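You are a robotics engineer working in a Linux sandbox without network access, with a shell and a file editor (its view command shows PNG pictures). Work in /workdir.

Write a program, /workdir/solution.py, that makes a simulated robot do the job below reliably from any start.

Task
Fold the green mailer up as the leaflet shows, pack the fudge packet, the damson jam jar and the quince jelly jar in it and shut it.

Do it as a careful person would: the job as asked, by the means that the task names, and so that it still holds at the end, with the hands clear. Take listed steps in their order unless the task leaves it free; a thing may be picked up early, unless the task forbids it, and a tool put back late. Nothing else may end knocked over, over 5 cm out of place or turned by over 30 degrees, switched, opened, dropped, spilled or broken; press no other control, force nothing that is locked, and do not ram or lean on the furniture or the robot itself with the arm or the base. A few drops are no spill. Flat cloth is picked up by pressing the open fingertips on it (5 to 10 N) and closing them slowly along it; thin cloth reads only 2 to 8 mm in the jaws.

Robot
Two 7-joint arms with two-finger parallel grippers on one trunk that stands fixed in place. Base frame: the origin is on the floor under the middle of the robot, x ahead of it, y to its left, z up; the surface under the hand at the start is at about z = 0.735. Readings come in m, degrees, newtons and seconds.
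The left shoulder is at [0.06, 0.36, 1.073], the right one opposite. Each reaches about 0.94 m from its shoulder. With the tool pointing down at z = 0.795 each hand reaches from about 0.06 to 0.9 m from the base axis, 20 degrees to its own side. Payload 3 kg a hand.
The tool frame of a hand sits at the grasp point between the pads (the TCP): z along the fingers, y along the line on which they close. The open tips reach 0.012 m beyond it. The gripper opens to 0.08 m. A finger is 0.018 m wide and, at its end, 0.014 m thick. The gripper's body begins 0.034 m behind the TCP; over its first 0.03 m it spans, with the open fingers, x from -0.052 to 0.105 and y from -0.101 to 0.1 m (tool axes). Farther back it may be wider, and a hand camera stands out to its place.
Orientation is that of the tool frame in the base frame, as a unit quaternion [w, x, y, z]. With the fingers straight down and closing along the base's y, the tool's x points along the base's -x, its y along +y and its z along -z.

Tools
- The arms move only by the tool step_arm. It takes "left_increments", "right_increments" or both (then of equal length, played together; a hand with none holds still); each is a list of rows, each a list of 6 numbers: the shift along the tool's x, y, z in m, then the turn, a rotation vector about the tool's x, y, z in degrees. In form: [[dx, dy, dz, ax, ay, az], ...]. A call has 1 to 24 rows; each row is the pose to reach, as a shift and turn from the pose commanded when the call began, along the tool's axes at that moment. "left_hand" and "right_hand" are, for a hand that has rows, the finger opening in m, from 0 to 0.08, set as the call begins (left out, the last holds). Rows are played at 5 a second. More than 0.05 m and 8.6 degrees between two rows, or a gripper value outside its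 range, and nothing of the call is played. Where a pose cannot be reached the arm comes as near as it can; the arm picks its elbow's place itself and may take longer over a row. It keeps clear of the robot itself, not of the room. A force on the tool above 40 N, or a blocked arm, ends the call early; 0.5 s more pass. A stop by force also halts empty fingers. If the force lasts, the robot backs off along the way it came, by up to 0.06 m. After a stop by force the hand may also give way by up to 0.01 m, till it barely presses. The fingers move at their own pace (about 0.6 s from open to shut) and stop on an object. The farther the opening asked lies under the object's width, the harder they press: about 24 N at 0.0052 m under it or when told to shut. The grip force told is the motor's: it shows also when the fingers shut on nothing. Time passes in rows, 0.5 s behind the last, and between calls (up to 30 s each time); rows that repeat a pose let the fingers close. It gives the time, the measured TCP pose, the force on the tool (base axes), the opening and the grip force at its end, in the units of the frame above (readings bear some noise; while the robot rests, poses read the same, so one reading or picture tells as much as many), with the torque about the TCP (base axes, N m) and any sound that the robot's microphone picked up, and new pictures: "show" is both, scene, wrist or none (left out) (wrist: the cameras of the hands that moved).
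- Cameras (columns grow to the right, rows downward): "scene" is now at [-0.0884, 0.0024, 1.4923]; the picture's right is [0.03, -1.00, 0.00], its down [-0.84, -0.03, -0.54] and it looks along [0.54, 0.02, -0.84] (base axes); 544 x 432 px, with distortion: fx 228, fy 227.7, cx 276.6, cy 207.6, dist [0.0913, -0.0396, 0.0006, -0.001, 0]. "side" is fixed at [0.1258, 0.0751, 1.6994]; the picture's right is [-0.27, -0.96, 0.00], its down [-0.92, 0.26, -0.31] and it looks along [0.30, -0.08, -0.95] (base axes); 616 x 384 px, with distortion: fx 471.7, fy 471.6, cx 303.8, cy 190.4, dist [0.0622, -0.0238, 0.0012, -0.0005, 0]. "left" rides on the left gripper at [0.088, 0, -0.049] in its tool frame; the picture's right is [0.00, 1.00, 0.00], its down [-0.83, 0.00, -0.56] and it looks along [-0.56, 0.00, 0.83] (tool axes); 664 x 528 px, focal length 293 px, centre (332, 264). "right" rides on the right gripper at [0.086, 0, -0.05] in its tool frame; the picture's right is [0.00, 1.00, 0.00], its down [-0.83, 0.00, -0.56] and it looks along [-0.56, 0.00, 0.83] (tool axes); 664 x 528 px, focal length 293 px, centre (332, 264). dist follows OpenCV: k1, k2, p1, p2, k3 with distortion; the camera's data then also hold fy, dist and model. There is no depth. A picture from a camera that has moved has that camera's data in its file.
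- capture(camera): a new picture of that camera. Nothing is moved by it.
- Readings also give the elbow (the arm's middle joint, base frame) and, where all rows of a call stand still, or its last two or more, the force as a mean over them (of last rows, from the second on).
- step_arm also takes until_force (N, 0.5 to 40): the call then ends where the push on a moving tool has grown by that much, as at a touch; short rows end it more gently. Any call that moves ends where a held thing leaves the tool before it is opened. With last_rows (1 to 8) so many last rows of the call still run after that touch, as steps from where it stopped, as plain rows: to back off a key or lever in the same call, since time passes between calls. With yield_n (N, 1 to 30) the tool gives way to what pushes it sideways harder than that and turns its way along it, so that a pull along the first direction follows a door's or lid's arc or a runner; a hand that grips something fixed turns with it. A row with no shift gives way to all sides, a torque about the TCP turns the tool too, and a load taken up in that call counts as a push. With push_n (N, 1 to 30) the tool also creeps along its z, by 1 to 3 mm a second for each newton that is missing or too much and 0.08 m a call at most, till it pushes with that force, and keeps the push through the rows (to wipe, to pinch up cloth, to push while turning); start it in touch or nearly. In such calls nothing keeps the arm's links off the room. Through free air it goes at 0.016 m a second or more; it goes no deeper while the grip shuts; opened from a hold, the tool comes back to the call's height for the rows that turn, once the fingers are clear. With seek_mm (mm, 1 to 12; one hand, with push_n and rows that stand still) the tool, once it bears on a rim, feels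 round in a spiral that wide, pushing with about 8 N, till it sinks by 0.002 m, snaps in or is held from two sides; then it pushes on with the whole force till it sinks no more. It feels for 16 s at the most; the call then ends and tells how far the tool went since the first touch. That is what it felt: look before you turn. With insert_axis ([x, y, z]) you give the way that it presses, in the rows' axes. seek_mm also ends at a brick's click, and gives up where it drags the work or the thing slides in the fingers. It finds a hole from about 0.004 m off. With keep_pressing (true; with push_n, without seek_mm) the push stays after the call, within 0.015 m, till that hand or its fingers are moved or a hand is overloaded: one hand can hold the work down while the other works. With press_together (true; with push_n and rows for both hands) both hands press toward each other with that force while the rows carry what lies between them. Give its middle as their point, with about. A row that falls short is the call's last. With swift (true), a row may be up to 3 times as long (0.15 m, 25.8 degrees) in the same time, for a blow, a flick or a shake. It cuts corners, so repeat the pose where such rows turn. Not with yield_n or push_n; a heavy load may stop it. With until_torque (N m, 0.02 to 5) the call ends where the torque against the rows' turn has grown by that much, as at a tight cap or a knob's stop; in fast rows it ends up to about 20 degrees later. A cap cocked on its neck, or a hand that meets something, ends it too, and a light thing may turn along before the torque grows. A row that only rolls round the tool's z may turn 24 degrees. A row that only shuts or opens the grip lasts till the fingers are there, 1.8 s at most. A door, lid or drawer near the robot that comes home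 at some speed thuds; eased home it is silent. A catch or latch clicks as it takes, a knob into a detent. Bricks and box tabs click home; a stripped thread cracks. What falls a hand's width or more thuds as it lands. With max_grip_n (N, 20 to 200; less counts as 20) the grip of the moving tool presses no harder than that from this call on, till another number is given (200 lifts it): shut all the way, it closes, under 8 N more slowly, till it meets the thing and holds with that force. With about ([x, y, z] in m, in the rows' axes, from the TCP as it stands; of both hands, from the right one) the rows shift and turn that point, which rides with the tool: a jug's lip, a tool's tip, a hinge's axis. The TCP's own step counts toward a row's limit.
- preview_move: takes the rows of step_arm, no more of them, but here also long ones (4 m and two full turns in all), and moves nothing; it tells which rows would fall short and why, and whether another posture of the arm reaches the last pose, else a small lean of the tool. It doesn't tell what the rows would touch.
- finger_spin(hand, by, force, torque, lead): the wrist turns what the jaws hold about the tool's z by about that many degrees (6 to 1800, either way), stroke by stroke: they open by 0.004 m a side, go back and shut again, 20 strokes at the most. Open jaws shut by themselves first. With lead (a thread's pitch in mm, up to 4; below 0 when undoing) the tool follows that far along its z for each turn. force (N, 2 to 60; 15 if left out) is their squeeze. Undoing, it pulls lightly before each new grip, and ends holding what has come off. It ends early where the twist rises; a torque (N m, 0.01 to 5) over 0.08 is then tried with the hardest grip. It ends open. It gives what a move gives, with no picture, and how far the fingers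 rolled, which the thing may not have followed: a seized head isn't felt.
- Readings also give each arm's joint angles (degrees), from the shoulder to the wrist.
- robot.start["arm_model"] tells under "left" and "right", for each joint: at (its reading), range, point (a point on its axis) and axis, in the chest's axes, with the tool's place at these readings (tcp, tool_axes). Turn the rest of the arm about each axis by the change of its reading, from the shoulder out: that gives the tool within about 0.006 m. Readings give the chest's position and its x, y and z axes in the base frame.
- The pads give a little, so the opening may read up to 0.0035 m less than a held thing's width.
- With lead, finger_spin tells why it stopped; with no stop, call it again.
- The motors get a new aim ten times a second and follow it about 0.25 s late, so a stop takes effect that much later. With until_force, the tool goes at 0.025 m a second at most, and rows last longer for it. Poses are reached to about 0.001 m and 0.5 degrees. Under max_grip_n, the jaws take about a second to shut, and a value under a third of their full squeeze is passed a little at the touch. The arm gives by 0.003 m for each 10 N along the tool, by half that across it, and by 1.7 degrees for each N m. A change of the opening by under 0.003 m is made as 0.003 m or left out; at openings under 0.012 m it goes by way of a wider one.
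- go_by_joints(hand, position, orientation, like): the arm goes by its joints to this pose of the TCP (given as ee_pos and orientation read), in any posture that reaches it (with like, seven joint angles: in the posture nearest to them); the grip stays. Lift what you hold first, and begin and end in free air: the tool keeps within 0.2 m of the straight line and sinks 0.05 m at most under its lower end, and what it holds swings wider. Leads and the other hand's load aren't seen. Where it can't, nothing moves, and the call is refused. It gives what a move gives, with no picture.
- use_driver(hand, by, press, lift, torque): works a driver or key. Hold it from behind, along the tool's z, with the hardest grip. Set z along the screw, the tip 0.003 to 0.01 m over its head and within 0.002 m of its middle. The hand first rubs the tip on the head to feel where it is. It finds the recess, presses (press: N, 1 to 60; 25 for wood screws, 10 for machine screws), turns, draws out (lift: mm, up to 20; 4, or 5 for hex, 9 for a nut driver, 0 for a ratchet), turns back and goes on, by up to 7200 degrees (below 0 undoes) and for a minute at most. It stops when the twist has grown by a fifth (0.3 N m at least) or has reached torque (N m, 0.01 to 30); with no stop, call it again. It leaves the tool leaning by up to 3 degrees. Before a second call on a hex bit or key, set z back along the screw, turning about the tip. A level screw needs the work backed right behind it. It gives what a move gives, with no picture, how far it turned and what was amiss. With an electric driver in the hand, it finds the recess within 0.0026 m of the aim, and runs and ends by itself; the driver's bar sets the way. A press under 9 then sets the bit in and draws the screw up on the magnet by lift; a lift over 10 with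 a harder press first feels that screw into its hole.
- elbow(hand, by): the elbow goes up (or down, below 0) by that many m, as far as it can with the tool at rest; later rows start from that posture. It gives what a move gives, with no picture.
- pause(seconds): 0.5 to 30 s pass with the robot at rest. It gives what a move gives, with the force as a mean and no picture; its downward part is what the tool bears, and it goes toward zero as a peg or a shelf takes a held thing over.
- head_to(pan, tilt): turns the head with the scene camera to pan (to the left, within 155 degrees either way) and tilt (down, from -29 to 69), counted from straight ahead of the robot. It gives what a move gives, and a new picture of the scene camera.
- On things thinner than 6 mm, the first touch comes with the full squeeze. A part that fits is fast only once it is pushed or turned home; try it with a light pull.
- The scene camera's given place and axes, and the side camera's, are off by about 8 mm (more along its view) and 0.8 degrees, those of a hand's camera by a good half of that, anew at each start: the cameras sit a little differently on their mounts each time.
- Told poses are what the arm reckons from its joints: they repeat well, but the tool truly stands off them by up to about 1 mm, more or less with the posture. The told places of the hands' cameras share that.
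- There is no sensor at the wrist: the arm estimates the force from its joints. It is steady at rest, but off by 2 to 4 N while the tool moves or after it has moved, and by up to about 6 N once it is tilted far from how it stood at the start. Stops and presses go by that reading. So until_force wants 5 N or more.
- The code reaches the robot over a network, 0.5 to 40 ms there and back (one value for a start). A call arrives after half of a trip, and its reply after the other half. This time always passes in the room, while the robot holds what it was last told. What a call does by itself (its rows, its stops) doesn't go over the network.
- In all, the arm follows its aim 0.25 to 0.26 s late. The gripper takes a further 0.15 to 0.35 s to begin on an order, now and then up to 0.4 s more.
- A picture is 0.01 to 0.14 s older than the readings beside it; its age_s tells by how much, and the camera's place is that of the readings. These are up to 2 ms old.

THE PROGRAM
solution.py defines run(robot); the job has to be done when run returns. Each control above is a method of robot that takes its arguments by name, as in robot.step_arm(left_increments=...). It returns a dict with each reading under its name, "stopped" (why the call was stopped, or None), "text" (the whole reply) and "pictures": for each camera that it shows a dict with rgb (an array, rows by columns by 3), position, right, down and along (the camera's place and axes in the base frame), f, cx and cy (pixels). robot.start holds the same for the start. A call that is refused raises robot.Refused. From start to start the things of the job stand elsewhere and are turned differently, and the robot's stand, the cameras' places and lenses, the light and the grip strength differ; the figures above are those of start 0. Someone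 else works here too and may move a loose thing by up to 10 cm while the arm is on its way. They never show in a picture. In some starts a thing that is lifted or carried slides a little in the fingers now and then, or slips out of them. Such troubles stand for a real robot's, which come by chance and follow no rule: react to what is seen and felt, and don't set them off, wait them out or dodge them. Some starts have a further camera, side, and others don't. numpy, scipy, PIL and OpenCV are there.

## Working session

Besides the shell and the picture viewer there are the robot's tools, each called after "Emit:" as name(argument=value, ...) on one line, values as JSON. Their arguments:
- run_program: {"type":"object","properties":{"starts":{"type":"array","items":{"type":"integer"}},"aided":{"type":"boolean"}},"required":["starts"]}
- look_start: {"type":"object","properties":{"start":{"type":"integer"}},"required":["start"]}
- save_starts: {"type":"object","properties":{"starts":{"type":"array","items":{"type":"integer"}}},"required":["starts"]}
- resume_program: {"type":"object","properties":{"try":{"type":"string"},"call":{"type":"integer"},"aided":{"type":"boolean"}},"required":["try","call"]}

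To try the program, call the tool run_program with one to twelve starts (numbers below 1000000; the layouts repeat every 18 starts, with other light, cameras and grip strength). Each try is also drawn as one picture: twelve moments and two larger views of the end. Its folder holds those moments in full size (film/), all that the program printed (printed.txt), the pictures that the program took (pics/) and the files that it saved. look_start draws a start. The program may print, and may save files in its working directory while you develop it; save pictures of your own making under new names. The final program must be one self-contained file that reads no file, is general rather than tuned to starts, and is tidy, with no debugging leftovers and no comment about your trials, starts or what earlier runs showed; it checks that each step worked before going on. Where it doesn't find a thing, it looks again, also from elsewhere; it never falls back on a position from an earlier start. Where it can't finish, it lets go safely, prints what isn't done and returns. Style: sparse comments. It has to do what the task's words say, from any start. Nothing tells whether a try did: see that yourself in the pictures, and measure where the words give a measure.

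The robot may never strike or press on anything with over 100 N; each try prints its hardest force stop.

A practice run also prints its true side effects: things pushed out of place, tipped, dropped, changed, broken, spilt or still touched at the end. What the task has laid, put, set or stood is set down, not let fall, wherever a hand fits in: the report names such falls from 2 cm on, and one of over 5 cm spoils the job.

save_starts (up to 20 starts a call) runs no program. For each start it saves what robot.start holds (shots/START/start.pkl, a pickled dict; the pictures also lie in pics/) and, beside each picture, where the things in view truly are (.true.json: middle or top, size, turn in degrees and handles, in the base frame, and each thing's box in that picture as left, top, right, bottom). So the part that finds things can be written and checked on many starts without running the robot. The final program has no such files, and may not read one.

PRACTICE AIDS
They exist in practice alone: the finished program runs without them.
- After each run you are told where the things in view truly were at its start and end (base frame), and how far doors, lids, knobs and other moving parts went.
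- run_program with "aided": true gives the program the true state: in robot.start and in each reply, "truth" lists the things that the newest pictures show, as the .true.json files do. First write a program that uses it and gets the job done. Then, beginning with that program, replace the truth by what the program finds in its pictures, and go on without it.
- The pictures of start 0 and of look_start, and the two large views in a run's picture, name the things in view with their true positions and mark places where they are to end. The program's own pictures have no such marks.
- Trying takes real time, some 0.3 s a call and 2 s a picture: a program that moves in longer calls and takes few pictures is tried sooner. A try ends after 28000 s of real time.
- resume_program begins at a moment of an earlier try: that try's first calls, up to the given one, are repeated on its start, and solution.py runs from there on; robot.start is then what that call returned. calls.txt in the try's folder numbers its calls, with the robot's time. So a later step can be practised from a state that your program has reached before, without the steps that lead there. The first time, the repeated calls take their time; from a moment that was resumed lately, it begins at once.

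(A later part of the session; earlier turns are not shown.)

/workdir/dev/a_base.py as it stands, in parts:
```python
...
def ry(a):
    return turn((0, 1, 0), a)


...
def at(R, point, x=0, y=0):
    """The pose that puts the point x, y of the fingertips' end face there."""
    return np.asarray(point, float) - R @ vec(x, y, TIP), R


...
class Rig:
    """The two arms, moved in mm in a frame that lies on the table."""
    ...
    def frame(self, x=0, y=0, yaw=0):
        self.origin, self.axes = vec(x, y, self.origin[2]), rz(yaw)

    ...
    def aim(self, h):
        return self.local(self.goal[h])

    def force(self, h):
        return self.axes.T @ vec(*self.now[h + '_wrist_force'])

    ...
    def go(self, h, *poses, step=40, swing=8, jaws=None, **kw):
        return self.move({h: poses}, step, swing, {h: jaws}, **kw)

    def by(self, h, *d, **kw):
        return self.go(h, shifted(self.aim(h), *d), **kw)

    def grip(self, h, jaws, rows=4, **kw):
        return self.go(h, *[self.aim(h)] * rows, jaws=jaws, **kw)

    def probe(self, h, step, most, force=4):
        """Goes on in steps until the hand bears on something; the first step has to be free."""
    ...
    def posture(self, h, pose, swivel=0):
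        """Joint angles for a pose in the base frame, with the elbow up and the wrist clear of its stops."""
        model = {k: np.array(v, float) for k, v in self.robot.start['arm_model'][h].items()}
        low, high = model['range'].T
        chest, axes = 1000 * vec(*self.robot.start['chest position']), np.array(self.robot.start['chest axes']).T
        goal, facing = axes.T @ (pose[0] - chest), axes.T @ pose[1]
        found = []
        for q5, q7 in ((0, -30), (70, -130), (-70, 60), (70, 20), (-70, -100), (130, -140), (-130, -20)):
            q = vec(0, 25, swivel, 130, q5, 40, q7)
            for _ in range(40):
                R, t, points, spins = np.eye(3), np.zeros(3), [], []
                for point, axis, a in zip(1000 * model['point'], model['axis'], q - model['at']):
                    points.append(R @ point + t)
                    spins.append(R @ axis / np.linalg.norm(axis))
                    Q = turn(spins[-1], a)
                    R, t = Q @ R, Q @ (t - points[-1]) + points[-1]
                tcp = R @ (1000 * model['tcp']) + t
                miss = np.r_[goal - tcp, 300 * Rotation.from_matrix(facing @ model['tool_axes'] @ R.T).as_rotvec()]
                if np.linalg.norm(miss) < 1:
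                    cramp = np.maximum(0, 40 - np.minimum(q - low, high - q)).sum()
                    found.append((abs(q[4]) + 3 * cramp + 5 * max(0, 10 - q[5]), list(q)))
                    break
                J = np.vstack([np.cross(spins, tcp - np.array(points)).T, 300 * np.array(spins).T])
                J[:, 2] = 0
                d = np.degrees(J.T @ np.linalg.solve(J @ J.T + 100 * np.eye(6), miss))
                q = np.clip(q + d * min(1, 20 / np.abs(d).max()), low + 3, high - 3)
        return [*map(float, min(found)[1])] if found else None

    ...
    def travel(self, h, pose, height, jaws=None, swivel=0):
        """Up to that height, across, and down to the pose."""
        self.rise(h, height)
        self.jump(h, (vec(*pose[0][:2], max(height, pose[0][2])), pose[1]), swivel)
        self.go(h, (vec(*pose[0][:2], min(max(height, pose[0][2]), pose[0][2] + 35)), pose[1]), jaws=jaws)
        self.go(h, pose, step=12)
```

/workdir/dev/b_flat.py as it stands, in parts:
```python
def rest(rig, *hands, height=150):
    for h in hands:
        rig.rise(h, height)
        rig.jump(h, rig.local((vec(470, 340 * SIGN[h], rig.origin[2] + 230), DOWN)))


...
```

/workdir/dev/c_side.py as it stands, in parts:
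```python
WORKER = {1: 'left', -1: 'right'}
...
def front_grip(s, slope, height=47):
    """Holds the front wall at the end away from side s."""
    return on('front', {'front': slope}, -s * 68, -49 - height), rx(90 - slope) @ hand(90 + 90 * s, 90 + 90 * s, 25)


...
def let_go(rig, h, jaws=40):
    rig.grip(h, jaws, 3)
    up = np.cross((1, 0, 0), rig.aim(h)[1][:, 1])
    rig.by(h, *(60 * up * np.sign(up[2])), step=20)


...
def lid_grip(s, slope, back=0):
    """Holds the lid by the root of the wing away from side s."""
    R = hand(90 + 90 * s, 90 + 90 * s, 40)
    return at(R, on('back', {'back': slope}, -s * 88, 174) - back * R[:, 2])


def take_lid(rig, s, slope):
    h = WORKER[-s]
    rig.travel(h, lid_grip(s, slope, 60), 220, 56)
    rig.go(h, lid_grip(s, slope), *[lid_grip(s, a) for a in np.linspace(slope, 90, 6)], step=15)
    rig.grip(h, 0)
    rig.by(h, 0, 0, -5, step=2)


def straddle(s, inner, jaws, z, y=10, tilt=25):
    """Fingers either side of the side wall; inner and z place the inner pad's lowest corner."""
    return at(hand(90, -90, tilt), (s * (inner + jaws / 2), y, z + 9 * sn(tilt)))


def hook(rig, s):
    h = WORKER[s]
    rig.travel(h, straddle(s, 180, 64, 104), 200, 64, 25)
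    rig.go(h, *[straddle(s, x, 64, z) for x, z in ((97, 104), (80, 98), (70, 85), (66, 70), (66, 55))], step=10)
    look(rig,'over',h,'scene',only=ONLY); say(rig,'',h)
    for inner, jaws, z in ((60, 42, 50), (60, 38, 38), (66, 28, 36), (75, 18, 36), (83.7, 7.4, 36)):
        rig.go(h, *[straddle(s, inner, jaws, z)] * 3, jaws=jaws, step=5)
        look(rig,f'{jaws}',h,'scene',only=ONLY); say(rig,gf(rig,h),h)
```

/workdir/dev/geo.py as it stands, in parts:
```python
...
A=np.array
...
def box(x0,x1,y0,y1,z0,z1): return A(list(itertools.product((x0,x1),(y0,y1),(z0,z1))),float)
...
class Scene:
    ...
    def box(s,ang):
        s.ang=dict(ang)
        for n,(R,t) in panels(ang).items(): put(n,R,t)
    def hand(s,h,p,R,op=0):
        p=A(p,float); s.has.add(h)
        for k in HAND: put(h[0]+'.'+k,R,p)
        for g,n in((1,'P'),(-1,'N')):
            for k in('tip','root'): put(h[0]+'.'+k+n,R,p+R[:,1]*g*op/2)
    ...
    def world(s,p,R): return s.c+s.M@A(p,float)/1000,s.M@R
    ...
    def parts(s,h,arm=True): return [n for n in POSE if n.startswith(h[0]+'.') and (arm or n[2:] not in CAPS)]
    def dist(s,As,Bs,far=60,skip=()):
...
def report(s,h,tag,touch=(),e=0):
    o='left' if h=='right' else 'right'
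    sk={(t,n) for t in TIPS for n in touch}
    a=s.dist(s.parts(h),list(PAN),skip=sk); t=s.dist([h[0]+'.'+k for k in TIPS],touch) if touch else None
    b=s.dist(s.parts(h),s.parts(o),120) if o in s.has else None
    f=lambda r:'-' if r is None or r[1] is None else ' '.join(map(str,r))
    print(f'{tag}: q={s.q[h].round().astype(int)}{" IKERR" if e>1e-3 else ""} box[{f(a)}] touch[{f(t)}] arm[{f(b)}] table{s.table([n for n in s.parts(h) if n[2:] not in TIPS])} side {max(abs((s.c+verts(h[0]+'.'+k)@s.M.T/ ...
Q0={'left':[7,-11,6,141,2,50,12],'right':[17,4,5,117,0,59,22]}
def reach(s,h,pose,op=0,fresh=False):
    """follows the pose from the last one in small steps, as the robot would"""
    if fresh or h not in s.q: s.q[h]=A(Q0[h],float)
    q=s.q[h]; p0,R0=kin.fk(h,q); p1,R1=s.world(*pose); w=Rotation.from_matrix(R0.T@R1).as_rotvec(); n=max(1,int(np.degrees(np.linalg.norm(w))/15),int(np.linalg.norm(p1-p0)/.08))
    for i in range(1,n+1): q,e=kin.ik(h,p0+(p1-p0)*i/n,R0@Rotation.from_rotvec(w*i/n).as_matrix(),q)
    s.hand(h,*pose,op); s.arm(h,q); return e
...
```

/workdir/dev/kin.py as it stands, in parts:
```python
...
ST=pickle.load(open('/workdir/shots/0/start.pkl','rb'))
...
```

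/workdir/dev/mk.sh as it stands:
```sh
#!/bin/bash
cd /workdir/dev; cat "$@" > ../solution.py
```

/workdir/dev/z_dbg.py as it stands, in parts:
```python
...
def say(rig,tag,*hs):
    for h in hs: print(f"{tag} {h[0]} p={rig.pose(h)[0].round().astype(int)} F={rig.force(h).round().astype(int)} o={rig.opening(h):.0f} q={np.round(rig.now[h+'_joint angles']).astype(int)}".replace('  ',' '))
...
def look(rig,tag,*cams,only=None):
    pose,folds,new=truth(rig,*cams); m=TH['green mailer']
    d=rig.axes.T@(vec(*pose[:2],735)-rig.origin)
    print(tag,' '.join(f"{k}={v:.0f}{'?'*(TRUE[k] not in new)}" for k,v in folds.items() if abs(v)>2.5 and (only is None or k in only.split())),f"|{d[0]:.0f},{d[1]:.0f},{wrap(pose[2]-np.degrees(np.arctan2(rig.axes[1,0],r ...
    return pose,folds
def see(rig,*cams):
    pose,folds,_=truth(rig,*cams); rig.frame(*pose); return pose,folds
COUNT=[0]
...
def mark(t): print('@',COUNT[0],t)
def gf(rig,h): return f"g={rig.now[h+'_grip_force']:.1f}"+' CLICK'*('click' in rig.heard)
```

Emit:
resume_program(try="066_start4", call=198, aided=true)

```text
start 4: the program crashed; ended at 419 s after 66 calls; force stops 1, the hardest at 42 N; side effects: treat fudge broken; treat box front is still touched; treat box right dust is still touched; treat box right side is still touched; treat box right inner is still touched; picture: runs/069_start4/film.png
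truly, at the start (base frame, m): green mailer middle [0.458, 0.042, 0.736], turned 40.0 degrees; fudge packet middle [0.344, -0.242, 0.744], turned 117.0 degrees; green mailer inside top [0.455, 0.046, 0.738], turned 40.0 degrees; damson jam jar middle [0.414, 0.286, 0.755], turned -87.0 degrees; quince jelly jar middle [0.563, 0.285, 0.755], turned -8.0 degrees; green mailer left front ear middle [0.424, -0.088, 0.736], turned to -0.0 degrees (shut 90.0, open 0.0); green mailer left outer wall middle [0.363, -0.036, 0.736], turned to -0.0 degrees (shut 90.0, open 0.0); green mailer left wall top middle [0.336, -0.058, 0.736], turned to -0.0 degrees (shut 90.0, open 0.0); green mailer left inner wall middle [0.31, -0.079, 0.736], turned to -0.0 degrees (shut 90.0, open 0.0); green mailer front wall middle [0.509, -0.019, 0.736], turned to 0.0 degrees (shut 90.0, open 0.0); green mailer right inner wall middle [0.605, 0.164, 0.736], turned to -0.0 degrees (shut 90.0, open 0.0); green mailer left back ear middle [0.324, 0.034, 0.736], turned to 0.0 degrees (shut 90.0, open 0.0); green mailer right wall top middle [0.579, 0.143, 0.736], turned to -0.0 degrees (shut 90.0, open 0.0); green mailer right lid wing middle [0.435, 0.23, 0.736], turned to 0.0 degrees (shut 90.0, open 0.0); green mailer right back ear middle [0.491, 0.173, 0.736], turned to 0.0 degrees (shut 90.0, open 0.0); green mailer back wall middle [0.406, 0.105, 0.736], turned to -0.0 degrees (shut 90.0, open 0.0)
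truly, at the end (base frame, m): green mailer middle [0.467, -0.004, 0.74], turned 88.0 degrees; fudge packet middle [0.42, -0.44, 0.744], turned -180.0 degrees; green mailer inside top [0.463, -0.004, 0.742], turned 88.0 degrees; damson jam jar middle [0.381, 0.47, 0.755], turned -87.0 degrees; quince jelly jar middle [0.5, 0.47, 0.755], turned -8.0 degrees; green mailer right wall top middle [0.465, 0.083, 0.805], turned to 56.6 degrees (shut 90.0, open 0.0); green mailer right inner wall middle [0.467, 0.079, 0.776], turned to 120.2 degrees (shut 90.0, open 0.0); green mailer right outer wall middle [0.468, 0.087, 0.772], turned to 90.3 degrees (shut 90.0, open 0.0); green mailer left front ear middle [0.498, -0.093, 0.778], turned to 88.0 degrees (shut 90.0, open 0.0); green mailer right back ear middle [0.44, 0.084, 0.768], turned to 89.9 degrees (shut 90.0, open 0.0); green mailer right front ear middle [0.504, 0.082, 0.778], turned to 89.9 degrees (shut 90.0, open 0.0); green mailer front wall middle [0.522, -0.006, 0.775], turned to 74.3 degrees (shut 90.0, open 0.0); green mailer right lid wing middle [0.416, 0.1, 0.846], turned to -0.4 degrees (shut 90.0, open 0.0); green mailer left outer wall middle [0.462, -0.111, 0.768], turned to 58.9 degrees (shut 90.0, open 0.0); green mailer left wall top middle [0.459, -0.129, 0.797], turned to 0.1 degrees (shut 90.0, open 0.0); green mailer left back ear middle [0.434, -0.092, 0.768], turned to 86.5 degrees (shut 90.0, open 0.0)
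truly, parts that move: green mailer left front ear turns from 90 (shut) to 0 (open) degrees: -0 at the start, -0 to 156.1 on the way, 88 at the end; green mailer left outer wall turns from 90 (shut) to 0 (open) degrees: -0 at the start, -0 to 112.2 on the way, 58.9 at the end; green mailer left wall top turns from 90 (shut) to 0 (open) degrees: -0 at the start, -0.1 to 8.2 on the way, 0.1 at the end; green mailer left inner wall turns from 90 (shut) to 0 (open) degrees: -0 at the start, -0 to 7.3 on the way, 1.1 at the end; green mailer front wall turns from 90 (shut) to 0 (open) degrees: 0 at the start, 0 to 74.3 on the way, 74.3 at the end; green mailer right inner wall turns from 90 (shut) to 0 (open) degrees: -0 at the start, -0 to 122.5 on the way, 120.2 at the end; green mailer left back ear turns from 90 (shut) to 0 (open) degrees: 0 at the start, 0 to 135.8 on the way, 86.5 at the end; green mailer right wall top turns from 90 (shut) to 0 (open) degrees: -0 at the start, -0 to 60.5 on the way, 56.6 at the end
 q=[ 4 28 25 125  1 51 29]
42 front=55? back=89 outR=86 topR=60 inR=70 |-3,-2,-0.8 
g=0.2 l p=[84 4 67] F=[12 0 10] o=42 q=[ 4 30 26 123  1 51 28]
38 front=55? back=89 outR=86 topR=59 inR=79 |-3,-2,-0.8 
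g=0.4 l p=[83 3 61] F=[16 4 28] o=38 q=[ 4 31 26 123  2 51 26]
28 front=55? back=89 outR=87 topR=54 inR=93 |-3,-2,-0.8 
g=1.4 l p=[82 3 61] F=[15 5 32] o=28 q=[ 4 32 26 122  2 51 26]
18 front=55? back=89 outR=89 topR=50 inR=111 |-3,-1,-0.9 
g=2.1 l p=[84 4 60] F=[ 6 3 29] o=19 q=[ 4 32 26 122  2 51 27]
7.4 front=55? back=89 outR=90 topR=54 inR=122 |-3,-1,-0.8 
g=17.7 l p=[84 4 60] F=[-2 3 28] o=9 q=[ 4 32 25 122  1 51 27]
@ 236 clamp
free front=55 back=89 outR=90 topR=55 inR=122 |-3,-3,-0.1 
@ 242 free
f62 front=56 back=89 outR=90 topR=57 inR=120 |-3,-0,-1.2 t2
g=18.1 r p=[-71 -74 43] F=[ 0 -7 0] o=4 q=[ 0 42 24 111 24 50 -81]
f70 front=65 back=89? outR=90 topR=58 inR=119 |-3,0,-1.3 t2
g=18.1 r p=[-71 -67 46] F=[-2 -6 3] o=3 q=[ -1 38 26 118 25 40 -85]
f78 front=73 back=89? outR=90 topR=58 inR=120 |-3,0,-1.3 t2
g=18.2 r p=[-71 -61 49] F=[ 1 -9 0] o=3 q=[ -1 35 28 124 27 28 -89]
f84 front=74 back=89? outR=90 topR=58 inR=119 |-3,2,-1.8 t3
g=19.0 r p=[-72 -58 50] F=[ -3 -14  4] o=4 q=[ -2 34 30 128 29 21 -92]
f90 front=74 back=89? outR=90 topR=58 inR=120 |-4,3,-2.7 t3
g=19.0 r p=[-73 -55 51] F=[ -5 -15  1] o=7 q=[ -4 34 33 132 30 12 -95]
@ 263 front
  MSG stopped in row 1 (left hand): the force on the tool passed its limit at 42 N (the readings are from after the stop); the commanded pose is now the measured one
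  l p=[83 6 63] F=[0 1 9] o=9 q=[ 4 31 26 123  1 51 26]
  r p=[-73 -55 53] F=[ 1 -2 6] o=5 q=[ -3 33 32 131 30 13 -94]
Traceback (most recent call last):
  File "solution.py", line 526, in run
    rig.by(A,0,0,-2.5); look(rig,'press','left','right','scene',only=ONLY); say(rig,gf(rig,A),A)
    ~~~~~~^^^^^^^^^^^^
  File "solution.py", line 192, in by
    return self.go(h, shifted(self.aim(h), *d), **kw)
           ~~~~~~~^^^^^^^^^^^^^^^^^^^^^^^^^^^^^^^^^^^
  File "solution.py", line 189, in go
    return self.move({h: poses}, step, swing, {h: jaws}, **kw)
           ~~~~~~~~~^^^^^^^^^^^^^^^^^^^^^^^^^^^^^^^^^^^^^^^^^^
  File "solution.py", line 180, in move
    raise Trouble('the arm met something')
<run_path>.Trouble: the arm met something
```

```bash
cd /workdir/dev; python - <<'E'
s=open('c_side.py').read()
a=s.index('def straddle'); b=s.index('def hook')
s=s[:a]+'''def straddle(s, inner, jaws, z, lean=0, y=-30):
    """Fingers either side of the side wall; inner and z place the inner pad's lower edge."""
    return at(ry(-s * lean) @ hand(-90, -90, 8), (s * inner, y, z + 1), y=-s * jaws / 2)


'''+s[b:]
open('c_side.py','w').write(s)
E
cat > t9.py <<'E'
from geo import *
import types,sys
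exec(open('c_side.py').read())
rig=Rig(types.SimpleNamespace(start=kin.ST))
def start(s,h,pose,op=0,sw=0):
    q=rig.posture(h,rig.world(pose),sw) or print('NOPOSTURE') or Q0[h]; s.q[h]=A(q,float); reach(s,h,pose,op)
print(straddle(-1,60,38,38)[0],straddle(1,60,38,38)[0], kin.ST['arm_model']['left']['range'])
for cx in (440,500):
 for swa in (0,25,45):
  s=Scene(cx/1000,0,90); rig.frame(cx,0,90); f={'front':90,'back':50,'outR':65,'fearR':90,'bearR':88,'fearL':90,'bearL':88,'outL':87,'topL':64,'inL':80}; s.box(f)
  start(s,'left',front_grip(-1,90),3,25); start(s,'right',straddle(-1,60,38,26,5),38,swa)
  report(s,'right',f'{cx} {swa}',('inL','topL','outL')); print(s.dist(['r.body'],['topL','inL','outL']))
E
python t9.py
```

```text
[-41.         -31.71182914  51.18029725] [ 41.         -31.71182914  51.18029725] [[-164.0, 164.0], [-99.0, 99.0], [-164.0, 164.0], [6.0, 174.0], [-164.0, 164.0], [-33.0, 179.0], [-209.0, 119.0]]
440 0: q=[  38   30    0  125    2   34 -143] box[-4.1 r.body front] touch[-11.1 r.tipP inL] arm[-28.0 r.body l.plug] table(56.6, 'r.cam') side 0.33
(4.6, 'r.body', 'topL')
440 25: q=[  11   34   25  124  -23   37 -127] box[-4.1 r.body front] touch[-11.1 r.tipP inL] arm[-28.0 r.body l.plug] table(56.6, 'r.cam') side 0.39
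(4.6, 'r.body', 'topL')
440 45: q=[  -9   43   45  122  -44   45 -113] box[-4.1 r.body front] touch[-11.1 r.tipP inL] arm[-28.0 r.body l.plug] table(56.6, 'r.cam') side 0.45
(4.6, 'r.body', 'topL')
500 0: q=[  34   36    0  114    1   40 -146] box[-4.1 r.body front] touch[-11.1 r.tipP inL] arm[-28.0 r.body l.plug] table(56.6, 'r.cam') side 0.33
(4.6, 'r.body', 'topL')
500 25: q=[   9   39   25  113  -24   43 -130] box[-4.1 r.body front] touch[-11.1 r.tipP inL] arm[-28.0 r.body l.plug] table(56.6, 'r.cam') side 0.39
(4.6, 'r.body', 'topL')
500 45: q=[  -9   49   45  111  -45   51 -118] box[-4.1 r.body front] touch[-11.1 r.tipP inL] arm[-28.0 r.body l.plug] table(56.6, 'r.cam') side 0.45
(4.6, 'r.body', 'topL')
```

```bash
cd /workdir/dev; sed -i 's|y=-s \* jaws / 2)|y=s * jaws / 2)|' c_side.py; python t9.py | cut -c1-170
```

```text
[-79.         -31.71182914  51.18029725] [ 79.         -31.71182914  51.18029725] [[-164.0, 164.0], [-99.0, 99.0], [-164.0, 164.0], [6.0, 174.0], [-164.0, 164.0], [-33.0,
440 0: q=[  34   28    0  129    1   33 -146] box[-0.8 r.body front] touch[-6.2 r.tipN inL] arm[9.1 r.body l.plug] table(59.9, 'r.cam') side 0.34
(4.6, 'r.body', 'topL')
440 25: q=[   7   31   25  128  -23   35 -130] box[-0.8 r.body front] touch[-6.2 r.tipN inL] arm[9.1 r.body l.plug] table(59.9, 'r.cam') side 0.41
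(4.6, 'r.body', 'topL')
440 45: q=[ -14   40   45  126  -44   43 -116] box[-0.8 r.body front] touch[-6.2 r.tipN inL] arm[9.1 r.body l.plug] table(59.9, 'r.cam') side 0.47
(4.6, 'r.body', 'topL')
500 0: q=[  31   33    0  119    0   38 -149] box[-0.8 r.body front] touch[-6.2 r.tipN inL] arm[9.1 r.body l.plug] table(59.9, 'r.cam') side 0.35
(4.6, 'r.body', 'topL')
500 25: q=[   5   37   25  118  -24   41 -133] box[-0.8 r.body front] touch[-6.2 r.tipN inL] arm[9.1 r.body l.plug] table(59.9, 'r.cam') side 0.41
(4.6, 'r.body', 'topL')
500 45: q=[ -14   46   45  116  -45   49 -120] box[-0.8 r.body front] touch[-6.2 r.tipN inL] arm[9.1 r.body l.plug] table(59.9, 'r.cam') side 0.47
(4.6, 'r.body', 'topL')
```

```bash
cd /workdir/dev; python - <<'E'
s=open('c_side.py').read()
a=s.index('def hook')
s=s[:a]+'''def hook(rig, s):
    h = WORKER[s]
    rig.travel(h, straddle(s, 180, 64, 104), 200, 64, 25)
    rig.go(h, *[straddle(s, x, 64, z) for x, z in ((97, 104), (80, 98), (70, 85), (66, 70), (62, 55))], step=10)
    look(rig,'over',h,'scene',only=ONLY); say(rig,'',h)
    for inner, jaws, z, lean in ((56, 44, 50, 0), (56, 44, 36, 5)):
        rig.go(h, *[straddle(s, inner, jaws, z, lean)] * 3, jaws=jaws, step=5)
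        look(rig,f'{jaws}',h,'scene',only=ONLY); say(rig,gf(rig,h),h)
'''
open('c_side.py','w').write(s)
E
cat > m7.py <<'E'
ONLY='front back lid outL topL inL'
def run(robot):
    rig=Rig(robot); COUNT[0]=203; s=-1; A,B=WORKER[s],WORKER[-s]; _,f=see(rig,"left","scene")
    rig.go(B,front_grip(s,90),step=3)
    hook(rig,s); rig.probe(A,(0,0,-2),9,8); print(); say(rig,'',A,B); look(rig,'palm','left','right','scene',only=ONLY); mark('palm')
    let_go(rig,B,26); _,f=look(rig,'free','left','right','scene',only=ONLY); say(rig,'',A); mark('free')
    rest(rig,B)
    take_lid(rig,s,f['back']); look(rig,'lid','left','right','scene',only=ONLY); say(rig,'',A,B); mark('lid')
E
./mk.sh a_base.py z_dbg.py b_flat.py c_side.py m7.py
```

```text
(no output)
```

Emit:
resume_program(try="066_start4", call=203, aided=true)

```text
start 4: the program ran to its end; ended at 405 s after 44 calls; force stops 0; side effects: treat fudge broken; treat box lid is still touched; treat box flap is still touched; treat box left inner is still touched; treat box left roll is still touched; picture: runs/070_start4/film.png
truly, at the start (base frame, m): green mailer middle [0.458, 0.042, 0.736], turned 40.0 degrees; fudge packet middle [0.344, -0.242, 0.744], turned 117.0 degrees; green mailer inside top [0.455, 0.046, 0.738], turned 40.0 degrees; damson jam jar middle [0.414, 0.286, 0.755], turned -87.0 degrees; quince jelly jar middle [0.563, 0.285, 0.755], turned -8.0 degrees; green mailer left front ear middle [0.424, -0.088, 0.736], turned to -0.0 degrees (shut 90.0, open 0.0); green mailer left outer wall middle [0.363, -0.036, 0.736], turned to -0.0 degrees (shut 90.0, open 0.0); green mailer left wall top middle [0.336, -0.058, 0.736], turned to -0.0 degrees (shut 90.0, open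 0.0); green mailer left inner wall middle [0.31, -0.079, 0.736], turned to -0.0 degrees (shut 90.0, open 0.0); green mailer front wall middle [0.509, -0.019, 0.736], turned to 0.0 degrees (shut 90.0, open 0.0); green mailer right inner wall middle [0.605, 0.164, 0.736], turned to -0.0 degrees (shut 90.0, open 0.0); green mailer left back ear middle [0.324, 0.034, 0.736], turned to 0.0 degrees (shut 90.0, open 0.0); green mailer right wall top middle [0.579, 0.143, 0.736], turned to -0.0 degrees (shut 90.0, open 0.0); green mailer right lid wing middle [0.435, 0.23, 0.736], turned to 0.0 degrees (shut 90.0, open 0.0); green mailer right back ear middle [0.491, 0.173, 0.736], turned to 0.0 degrees (shut 90.0, open 0.0); green mailer back wall middle [0.406, 0.105, 0.736], turned to -0.0 degrees (shut 90.0, open 0.0)
truly, at the end (base frame, m): green mailer middle [0.487, 0.007, 0.74], turned 76.0 degrees; fudge packet middle [0.42, -0.44, 0.744], turned -180.0 degrees; green mailer inside top [0.483, 0.007, 0.742], turned 76.0 degrees; damson jam jar middle [0.381, 0.47, 0.755], turned -87.0 degrees; quince jelly jar middle [0.5, 0.47, 0.755], turned -8.0 degrees; green mailer left front ear middle [0.516, -0.092, 0.773], turned to 87.4 degrees (shut 90.0, open 0.0); green mailer left inner wall middle [0.473, -0.065, 0.78], turned to 92.2 degrees (shut 90.0, open 0.0); green mailer left outer wall middle [0.468, -0.084, 0.772], turned to 87.0 degrees (shut 90.0, open 0.0); green mailer right lid wing middle [0.428, 0.126, 0.847], turned to 0.1 degrees (shut 90.0, open 0.0); green mailer left wall top middle [0.47, -0.083, 0.805], turned to 61.7 degrees (shut 90.0, open 0.0); green mailer lid middle [0.404, 0.027, 0.848], turned to 12.9 degrees (shut 90.0, open 0.0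); green mailer left back ear middle [0.425, -0.069, 0.78], turned to 87.7 degrees (shut 90.0, open 0.0); green mailer front wall middle [0.554, -0.01, 0.76], turned to 54.7 degrees (shut 90.0, open 0.0); green mailer tuck flap middle [0.383, 0.032, 0.919], turned to -11.3 degrees (shut 90.0, open 0.0); green mailer right back ear middle [0.468, 0.107, 0.78], turned to 75.5 degrees (shut 90.0, open 0.0); green mailer back wall middle [0.427, 0.021, 0.773], turned to 60.3 degrees (shut 90.0, open 0.0)
truly, parts that move: green mailer left front ear turns from 90 (shut) to 0 (open) degrees: -0 at the start, -0 to 93.7 on the way, 87.4 at the end; green mailer left outer wall turns from 90 (shut) to 0 (open) degrees: -0 at the start, -0 to 90.5 on the way, 87 at the end; green mailer left wall top turns from 90 (shut) to 0 (open) degrees: -0 at the start, -0 to 67.3 on the way, 61.7 at the end; green mailer left inner wall turns from 90 (shut) to 0 (open) degrees: -0 at the start, -0 to 96 on the way, 92.2 at the end; green mailer front wall turns from 90 (shut) to 0 (open) degrees: 0 at the start, 0 to 89.7 on the way, 54.7 at the end; green mailer right inner wall turns from 90 (shut) to 0 (open) degrees: -0 at the start, -0 to 1.1 on the way, 1.1 at the end; green mailer left back ear turns from 90 (shut) to 0 (open) degrees: 0 at the start, 0 to 93.6 on the way, 87.7 at the end; green mailer right wall top turns from 90 (shut) to 0 (open) degrees: -0 at the start, -0 to 0.1 on the way, 0.1 at the end
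over front=90 back=50? outL=90 topL=66 inL=55 |-0,0,0.1 
 r p=[-95 -32 69] F=[ 1 -1 7] o=64 q=[ 15  25  15 129  -5  34 -149]
44 front=90 back=50? outL=89 topL=67 inL=57 |-0,0,0.1 
g=0.1 r p=[-79 -31 63] F=[1 0 4] o=44 q=[ 16  27  15 127  -5  34 -147]
44 front=90 back=50? outL=89 topL=64 inL=76 |-0,0,0.2 
g=0.1 r p=[-78 -31 51] F=[ 0 -3 4] o=44 q=[ 20  29  12 124 -10  37 -141]
   probe 0.3   probe 1.1   probe 0.5   probe 1.2   probe 2.3   probe 6.6   probe 7.5   probe 9.2
 r p=[-77 -32 37] F=[ 1 2 12] o=44 q=[ 20  31  12 125 -10  34 -142]
 l p=[ 68 -49 48] F=[-1 -1 1] o=3 q=[ -1 33 32 133 33  9 -96]
palm front=89 back=50? outL=87 topL=62 inL=87 |-0,0,0.2 
@ 231 palm
free front=87 back=50? outL=87 topL=61 inL=87 |-0,0,0.3 
 r p=[-76 -33 37] F=[ 3 -1 10] o=44 q=[ 20  31  12 124 -10  34 -142]
@ 236 free
lid front=55 back=60 lid=13 outL=87 topL=62 inL=92 |5,-24,-15.3 t4
 r p=[-77 -32 35] F=[ 3 -1 7] o=44 q=[ 21  32  11 124 -11  35 -140]
 l p=[ 93 50 131] F=[-3 2 2] o=8 q=[ 35  6  -4 149  89  34 -140]
@ 247 lid
```

```bash
cd /workdir/dev; cat > t9.py <<'E'
from geo import *
import types,sys
exec(open('c_side.py').read())
rig=Rig(types.SimpleNamespace(start=kin.ST))
def start(s,h,pose,op=0,sw=0):
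    q=rig.posture(h,rig.world(pose),sw) or print('NOPOSTURE') or Q0[h]; s.q[h]=A(q,float); reach(s,h,pose,op)
for cx in (440,500):
 for tilt in (8,15,22):
  for swa in (12,35):
   s=Scene(cx/1000,0,90); rig.frame(cx,0,90); f={'front':90,'back':90,'outR':65,'fearR':90,'bearR':88,'fearL':90,'bearL':88,'outL':87,'topL':64,'inL':80}; s.box(f)
   start(s,'right',at(ry(5) @ hand(-90, -90, tilt), (-56, -30+(tilt-8)*.6, 25), y=-22),44,swa)
   print(cx,tilt,swa,s.q['right'].round(),s.dist(s.parts('right'),['lid','flap','wingL','wingR']),s.dist(['r.cam','r.arm'],['front']))
E
python t9.py
```

```text
440 8 12 [  21.   29.   12.  129.  -10.   33. -138.] (-5.3, 'r.l6', 'flap') (26.7, 'r.arm', 'front')
440 8 35 [  -3.   35.   35.  127.  -33.   38. -123.] (6.6, 'r.l6', 'flap') (26.7, 'r.arm', 'front')
440 15 12 [  21.   30.   12.  125.   -3.   41. -144.] (5.3, 'r.l6', 'flap') (24.4, 'r.arm', 'front')
440 15 35 [  -3.   36.   35.  124.  -25.   44. -130.] (12.6, 'r.l6', 'flap') (24.4, 'r.arm', 'front')
440 22 12 [  21.   32.   12.  121.    1.   49. -148.] (22.4, 'r.l6', 'flap') (22.1, 'r.arm', 'front')
440 22 35 [  -3.   38.   35.  120.  -18.   51. -135.] (25.6, 'r.l6', 'flap') (22.1, 'r.arm', 'front')
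500 8 12 [  19.   34.   12.  118.  -12.   38. -141.] (-6.5, 'r.l6', 'flap') (26.7, 'r.arm', 'front')
500 8 35 [  -4.   41.   35.  117.  -34.   44. -126.] (3.6, 'r.l6', 'flap') (26.7, 'r.arm', 'front')
500 15 12 [  18.   36.   12.  114.   -6.   47. -146.] (5.1, 'r.l6', 'flap') (24.4, 'r.arm', 'front')
500 15 35 [  -4.   42.   35.  113.  -27.   51. -132.] (10.7, 'r.l6', 'flap') (24.4, 'r.arm', 'front')
500 22 12 [  18.   39.   12.  109.   -1.   55. -149.] (22.4, 'r.l6', 'flap') (22.1, 'r.arm', 'front')
500 22 35 [  -4.   45.   35.  108.  -22.   58. -136.] (24.8, 'r.l6', 'flap') (22.1, 'r.arm', 'front')
```

View /workdir/runs/070_start4/film.png

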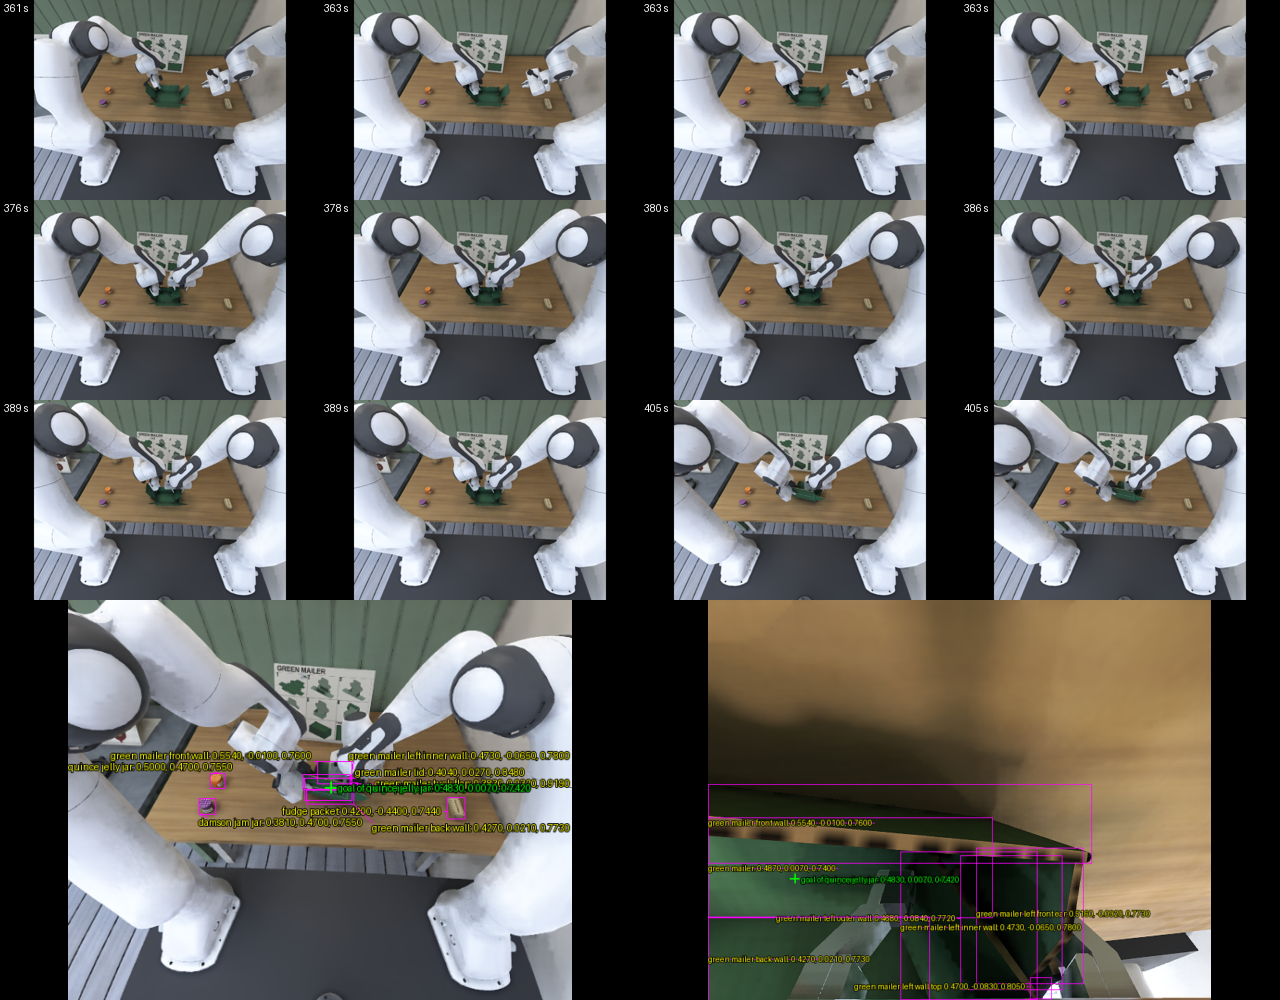

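```bash
cd /workdir/dev; sed -i 's|lean=0, y=-30):|lean=0, y=-20):|; s|hand(-90, -90, 8), (s \* inner, y, z + 1)|hand(-90, -90, 22), (s * inner, y, z + 3)|' c_side.py
cat > m7.py <<'E'
ONLY='front back lid flap outL topL inL'
def run(robot):
    rig=Rig(robot); COUNT[0]=203; s=-1; A,B=WORKER[s],WORKER[-s]; _,f=see(rig,"left","scene")
    rig.go(B,front_grip(s,90),step=3)
    hook(rig,s); rig.probe(A,(0,0,-2),12,12); print(); say(rig,'',A,B); look(rig,'palm','left','right','scene',only=ONLY); mark('palm')
    let_go(rig,B,26); _,f=look(rig,'free','left','right','scene',only=ONLY); say(rig,'',A); mark('free')
    rest(rig,B)
    rig.travel(B, lid_grip(s, f['back'], 60), 220, 56); rig.go(B,lid_grip(s,f['back']),step=15); mark('atlid')
    for a in (65,72,79,86,93,100):
        rig.go(B,lid_grip(s,a),step=10); look(rig,f'l{a}','left','right','scene',only=ONLY)
E
./mk.sh a_base.py z_dbg.py b_flat.py c_side.py m7.py
```

```text
(no output)
```

Emit:
resume_program(try="066_start4", call=203, aided=true)

```text
start 4: the program ran to its end; ended at 405 s after 62 calls; force stops 0; side effects: treat fudge broken; treat box right dust is still touched; treat box left inner is still touched; treat box front is still touched; picture: runs/071_start4/film.png
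truly, at the start (base frame, m): green mailer middle [0.458, 0.042, 0.736], turned 40.0 degrees; fudge packet middle [0.344, -0.242, 0.744], turned 117.0 degrees; green mailer inside top [0.455, 0.046, 0.738], turned 40.0 degrees; damson jam jar middle [0.414, 0.286, 0.755], turned -87.0 degrees; quince jelly jar middle [0.563, 0.285, 0.755], turned -8.0 degrees; green mailer left front ear middle [0.424, -0.088, 0.736], turned to -0.0 degrees (shut 90.0, open 0.0); green mailer left outer wall middle [0.363, -0.036, 0.736], turned to -0.0 degrees (shut 90.0, open 0.0); green mailer left wall top middle [0.336, -0.058, 0.736], turned to -0.0 degrees (shut 90.0, open 0.0); green mailer left inner wall middle [0.31, -0.079, 0.736], turned to -0.0 degrees (shut 90.0, open 0.0); green mailer front wall middle [0.509, -0.019, 0.736], turned to 0.0 degrees (shut 90.0, open 0.0); green mailer right inner wall middle [0.605, 0.164, 0.736], turned to -0.0 degrees (shut 90.0, open 0.0); green mailer left back ear middle [0.324, 0.034, 0.736], turned to 0.0 degrees (shut 90.0, open 0.0); green mailer right wall top middle [0.579, 0.143, 0.736], turned to -0.0 degrees (shut 90.0, open 0.0); green mailer right lid wing middle [0.435, 0.23, 0.736], turned to 0.0 degrees (shut 90.0, open 0.0); green mailer right back ear middle [0.491, 0.173, 0.736], turned to 0.0 degrees (shut 90.0, open 0.0); green mailer back wall middle [0.406, 0.105, 0.736], turned to -0.0 degrees (shut 90.0, open 0.0)
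truly, at the end (base frame, m): green mailer middle [0.467, -0.001, 0.736], turned 91.0 degrees; fudge packet middle [0.42, -0.44, 0.744], turned -180.0 degrees; green mailer inside top [0.463, -0.001, 0.738], turned 91.0 degrees; damson jam jar middle [0.381, 0.47, 0.755], turned -87.0 degrees; quince jelly jar middle [0.5, 0.47, 0.755], turned -8.0 degrees; green mailer left front ear middle [0.498, -0.088, 0.768], turned to 89.1 degrees (shut 90.0, open 0.0); green mailer left inner wall middle [0.468, -0.07, 0.778], turned to 83.2 degrees (shut 90.0, open 0.0); green mailer left outer wall middle [0.469, -0.093, 0.768], turned to 87.5 degrees (shut 90.0, open 0.0); green mailer right lid wing middle [0.412, 0.1, 0.846], turned to 1.2 degrees (shut 90.0, open 0.0); green mailer left wall top middle [0.469, -0.091, 0.801], turned to 62.1 degrees (shut 90.0, open 0.0); green mailer left back ear middle [0.439, -0.089, 0.768], turned to 89.1 degrees (shut 90.0, open 0.0); green mailer right inner wall middle [0.463, 0.142, 0.822], turned to 1.1 degrees (shut 90.0, open 0.0); green mailer front wall middle [0.518, 0.0, 0.768], turned to 86.1 degrees (shut 90.0, open 0.0); green mailer right wall top middle [0.464, 0.125, 0.793], turned to 0.1 degrees (shut 90.0, open 0.0); green mailer right back ear middle [0.435, 0.088, 0.768], turned to 84.5 degrees (shut 90.0, open 0.0); green mailer lid middle [0.414, -0.002, 0.847], turned to 3.9 degrees (shut 90.0, open 0.0)
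truly, parts that move: green mailer left front ear turns from 90 (shut) to 0 (open) degrees: -0 at the start, -0 to 93.6 on the way, 89.1 at the end; green mailer left outer wall turns from 90 (shut) to 0 (open) degrees: -0 at the start, -0 to 90.5 on the way, 87.5 at the end; green mailer left wall top turns from 90 (shut) to 0 (open) degrees: -0 at the start, -0 to 67.1 on the way, 62.1 at the end; green mailer left inner wall turns from 90 (shut) to 0 (open) degrees: -0 at the start, -0 to 83.3 on the way, 83.2 at the end; green mailer front wall turns from 90 (shut) to 0 (open) degrees: 0 at the start, 0 to 89.7 on the way, 86.1 at the end; green mailer right inner wall turns from 90 (shut) to 0 (open) degrees: -0 at the start, -0 to 1.1 on the way, 1.1 at the end; green mailer left back ear turns from 90 (shut) to 0 (open) degrees: 0 at the start, 0 to 93.6 on the way, 89.1 at the end; green mailer right wall top turns from 90 (shut) to 0 (open) degrees: -0 at the start, -0 to 0.1 on the way, 0.1 at the end
over front=90 back=50? outL=90 topL=66 inL=54 |-0,0,0.0 
 r p=[-94 -24 70] F=[ 2 -1 5] o=64 q=[  3  31  26 120  -4  51 -150]
44 front=90 back=50? outL=90 topL=67 inL=56 |-0,0,0.0 
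g=0.3 r p=[-79 -25 64] F=[1 1 4] o=44 q=[  5  33  26 118  -5  51 -149]
44 front=90 back=50? outL=86 topL=66 inL=73 |-0,0,0.2 
g=0.6 r p=[-77 -24 53] F=[ 1 -3 3] o=44 q=[  8  35  23 116  -8  54 -144]
   probe 1.5   probe 2.4   probe 2.9   probe 6.3   probe 7.7   probe 9.9   probe 13.6
 r p=[-76 -26 42] F=[ 1 3 16] o=44 q=[  8  36  24 116  -8  50 -145]
 l p=[ 68 -49 48] F=[-1 -3 -2] o=3 q=[ -1 33 32 133 33  9 -96]
palm front=89 back=50? outL=87 topL=64 inL=82 |-0,0,0.2 
@ 230 palm
free front=87 back=51 outL=87 topL=63 inL=83 |-0,0,0.3 
 r p=[-76 -27 42] F=[ 2 -1 12] o=44 q=[  8  36  23 116  -8  51 -145]
@ 235 free
@ 241 atlid
l65 front=86 back=51? outL=87 topL=62 inL=83 |-0,0,0.1 
l72 front=86 back=51? outL=87 topL=62 inL=83 |-0,0,0.1 
l79 front=86 back=51? lid=3 outL=87 topL=62 inL=83 |-1,0,-0.1 
l86 front=86 back=51? lid=4 outL=88 topL=62 inL=83 |-1,0,0.0 
l93 front=86 back=51? lid=4 outL=88 topL=62 inL=83 |-1,0,-0.0 
l100 front=86 back=51? lid=4 outL=88 topL=62 inL=83 |-1,0,-0.0
```

```bash
cd /workdir/dev; cat > m7.py <<'E'
ONLY='front back lid flap outL topL inL'
def run(robot):
    rig=Rig(robot); COUNT[0]=265; s=-1; A,B=WORKER[s],WORKER[-s]; _,f=see(rig,"left","right","scene")
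    rig.go(B,lid_grip(s,92),jaws=0,step=3); rig.grip(B,0); rig.by(B,0,0,-2); say(rig,'',A,B)
    z=rig.aim(A)[0][2]-straddle(s,56,44,0,5,-18)[0][2]-4; print(z)
    for inner,jaws in((66,30),(75,18),(82.5,9.5)):
        rig.go(A,*[straddle(s,inner,jaws,z,5,-18)]*4,jaws=jaws,step=4); look(rig,f'{jaws}','left','right','scene',only=ONLY); say(rig,gf(rig,A),A)
    mark('clamp')
    for dz in (2,0,-2,-4,-6,-8):
        rig.go(A,straddle(s,82.5,9.5,z+dz,0,-18),step=2,swing=2); look(rig,f'{dz}','left','right','scene',only=ONLY); say(rig,gf(rig,A),A)
        if rig.force(A)[2]>25: break
E
./mk.sh a_base.py z_dbg.py b_flat.py c_side.py m7.py
```

```text
(no output)
```

Emit:
resume_program(try="071_start4", call=265, aided=true)

```text
start 4: the program ran to its end; ended at 421 s after 40 calls; force stops 0; side effects: treat fudge broken; treat box right dust is still touched; treat box left side is still touched; treat box left inner is still touched; treat box left roll is still touched; picture: runs/072_start4/film.png
truly, at the start (base frame, m): green mailer middle [0.458, 0.042, 0.736], turned 40.0 degrees; fudge packet middle [0.344, -0.242, 0.744], turned 117.0 degrees; green mailer inside top [0.455, 0.046, 0.738], turned 40.0 degrees; damson jam jar middle [0.414, 0.286, 0.755], turned -87.0 degrees; quince jelly jar middle [0.563, 0.285, 0.755], turned -8.0 degrees; green mailer left front ear middle [0.424, -0.088, 0.736], turned to -0.0 degrees (shut 90.0, open 0.0); green mailer left outer wall middle [0.363, -0.036, 0.736], turned to -0.0 degrees (shut 90.0, open 0.0); green mailer left wall top middle [0.336, -0.058, 0.736], turned to -0.0 degrees (shut 90.0, open 0.0); green mailer left inner wall middle [0.31, -0.079, 0.736], turned to -0.0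 degrees (shut 90.0, open 0.0); green mailer front wall middle [0.509, -0.019, 0.736], turned to 0.0 degrees (shut 90.0, open 0.0); green mailer right inner wall middle [0.605, 0.164, 0.736], turned to -0.0 degrees (shut 90.0, open 0.0); green mailer left back ear middle [0.324, 0.034, 0.736], turned to 0.0 degrees (shut 90.0, open 0.0); green mailer right wall top middle [0.579, 0.143, 0.736], turned to -0.0 degrees (shut 90.0, open 0.0); green mailer right lid wing middle [0.435, 0.23, 0.736], turned to 0.0 degrees (shut 90.0, open 0.0); green mailer right back ear middle [0.491, 0.173, 0.736], turned to 0.0 degrees (shut 90.0, open 0.0); green mailer back wall middle [0.406, 0.105, 0.736], turned to -0.0 degrees (shut 90.0, open 0.0)
truly, at the end (base frame, m): green mailer middle [0.471, -0.002, 0.736], turned 88.0 degrees; fudge packet middle [0.42, -0.44, 0.744], turned -180.0 degrees; green mailer inside top [0.467, -0.001, 0.738], turned 88.0 degrees; damson jam jar middle [0.381, 0.47, 0.755], turned -87.0 degrees; quince jelly jar middle [0.5, 0.47, 0.755], turned -8.0 degrees; green mailer left front ear middle [0.516, -0.09, 0.773], turned to 90.2 degrees (shut 90.0, open 0.0); green mailer right lid wing middle [0.421, 0.102, 0.846], turned to -2.7 degrees (shut 90.0, open 0.0); green mailer left inner wall middle [0.468, -0.085, 0.771], turned to 111.1 degrees (shut 90.0, open 0.0); green mailer left outer wall middle [0.468, -0.092, 0.768], turned to 90.4 degrees (shut 90.0, open 0.0); green mailer left wall top middle [0.468, -0.089, 0.801], turned to 67.4 degrees (shut 90.0, open 0.0); green mailer left back ear middle [0.44, -0.088, 0.767], turned to 90.1 degrees (shut 90.0, open 0.0); green mailer right inner wall middle [0.474, 0.142, 0.822], turned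 to 1.1 degrees (shut 90.0, open 0.0); green mailer front wall middle [0.537, -0.003, 0.763], turned to 56.6 degrees (shut 90.0, open 0.0); green mailer right wall top middle [0.474, 0.124, 0.793], turned to 0.1 degrees (shut 90.0, open 0.0); green mailer lid middle [0.419, 0.0, 0.847], turned to 2.4 degrees (shut 90.0, open 0.0); green mailer right back ear middle [0.444, 0.088, 0.767], turned to 85.4 degrees (shut 90.0, open 0.0)
truly, parts that move: green mailer left front ear turns from 90 (shut) to 0 (open) degrees: -0 at the start, -0 to 93.6 on the way, 90.2 at the end; green mailer left outer wall turns from 90 (shut) to 0 (open) degrees: -0 at the start, -0 to 90.5 on the way, 90.4 at the end; green mailer left wall top turns from 90 (shut) to 0 (open) degrees: -0 at the start, -0 to 69.8 on the way, 67.4 at the end; green mailer left inner wall turns from 90 (shut) to 0 (open) degrees: -0 at the start, -0 to 116.3 on the way, 111.1 at the end; green mailer front wall turns from 90 (shut) to 0 (open) degrees: 0 at the start, 0 to 89.7 on the way, 56.6 at the end; green mailer right inner wall turns from 90 (shut) to 0 (open) degrees: -0 at the start, -0 to 1.1 on the way, 1.1 at the end; green mailer left back ear turns from 90 (shut) to 0 (open) degrees: 0 at the start, 0 to 93.6 on the way, 90.1 at the end; green mailer right wall top turns from 90 (shut) to 0 (open) degrees: -0 at the start, -0 to 0.1 on the way, 0.1 at the end
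 r p=[-76 -25 38] F=[2 0 8] o=44 q=[  9  37  23 115  -9  52 -143]
 l p=[ 95 44 136] F=[0 0 8] o=3 q=[ 35  5  -3 149  88  33 -138]
21.621609286620483
30 front=55 lid=4 outL=90 topL=70 inL=88 |-2,-4,-3.0 
g=2.2 r p=[-81 -24 39] F=[-2 -7 13] o=30 q=[  9  37  22 115 -10  53 -142]
  MSG stopped in row 4 (right hand): the held thing left the tool; the commanded pose is now the measured one
  l p=[ 96 44 136] F=[-1 -1 2] o=3 q=[ 34  5  -3 149  88  33 -138]
  r p=[-89 -23 39] F=[3 0 3] o=18 q=[  9  36  22 116 -11  54 -142]
18 front=56 lid=3 outL=90 topL=67 inL=105 |-2,-4,-3.6 
g=0.8 r p=[-89 -24 40] F=[ 0 -1 3] o=18 q=[  9  36  22 116 -11  54 -142]
9.5 front=56 lid=3 outL=90 topL=68 inL=112 |-1,-4,-2.9 
g=11.6 r p=[-89 -25 40] F=[-8 -2 10] o=11 q=[  7  36  23 117  -9  51 -144]
@ 284 clamp
  MSG stopped in row 3 (right hand): the held thing left the tool; the commanded pose is now the measured one
  l p=[ 98 44 136] F=[1 0 2] o=3 q=[ 34  5  -3 149  88  33 -137]
  r p=[-89 -25 40] F=[ 2 -2 2] o=10 q=[  4  36  25 119  -6  48 -149]
2 front=56 outL=90 topL=63 inL=116 |-1,-4,-2.8 
g=3.1 r p=[-90 -25 40] F=[ 0 -2 2] o=10 q=[  4  36  25 119  -6  48 -149]
0 front=56 outL=90 topL=64 inL=115 |-1,-4,-2.7 
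g=3.7 r p=[-89 -25 40] F=[-7 -2 12] o=10 q=[  4  36  25 119  -6  48 -148]
-2 front=56 outL=90 topL=64 inL=114 |-1,-4,-2.8 
g=4.5 r p=[-89 -25 40] F=[-7 -3 17] o=10 q=[  4  36  25 119  -7  48 -148]
-4 front=56 outL=90 topL=66 inL=113 |-1,-4,-2.8 
g=4.9 r p=[-89 -25 40] F=[-8 -1 22] o=10 q=[  4  36  25 119  -7  48 -148]
-6 front=57 outL=90 topL=67 inL=111 |-1,-4,-2.8 
g=5.6 r p=[-89 -26 40] F=[-9 1 28] o=11 q=[  4  36  25 119  -7  48 -148]
```

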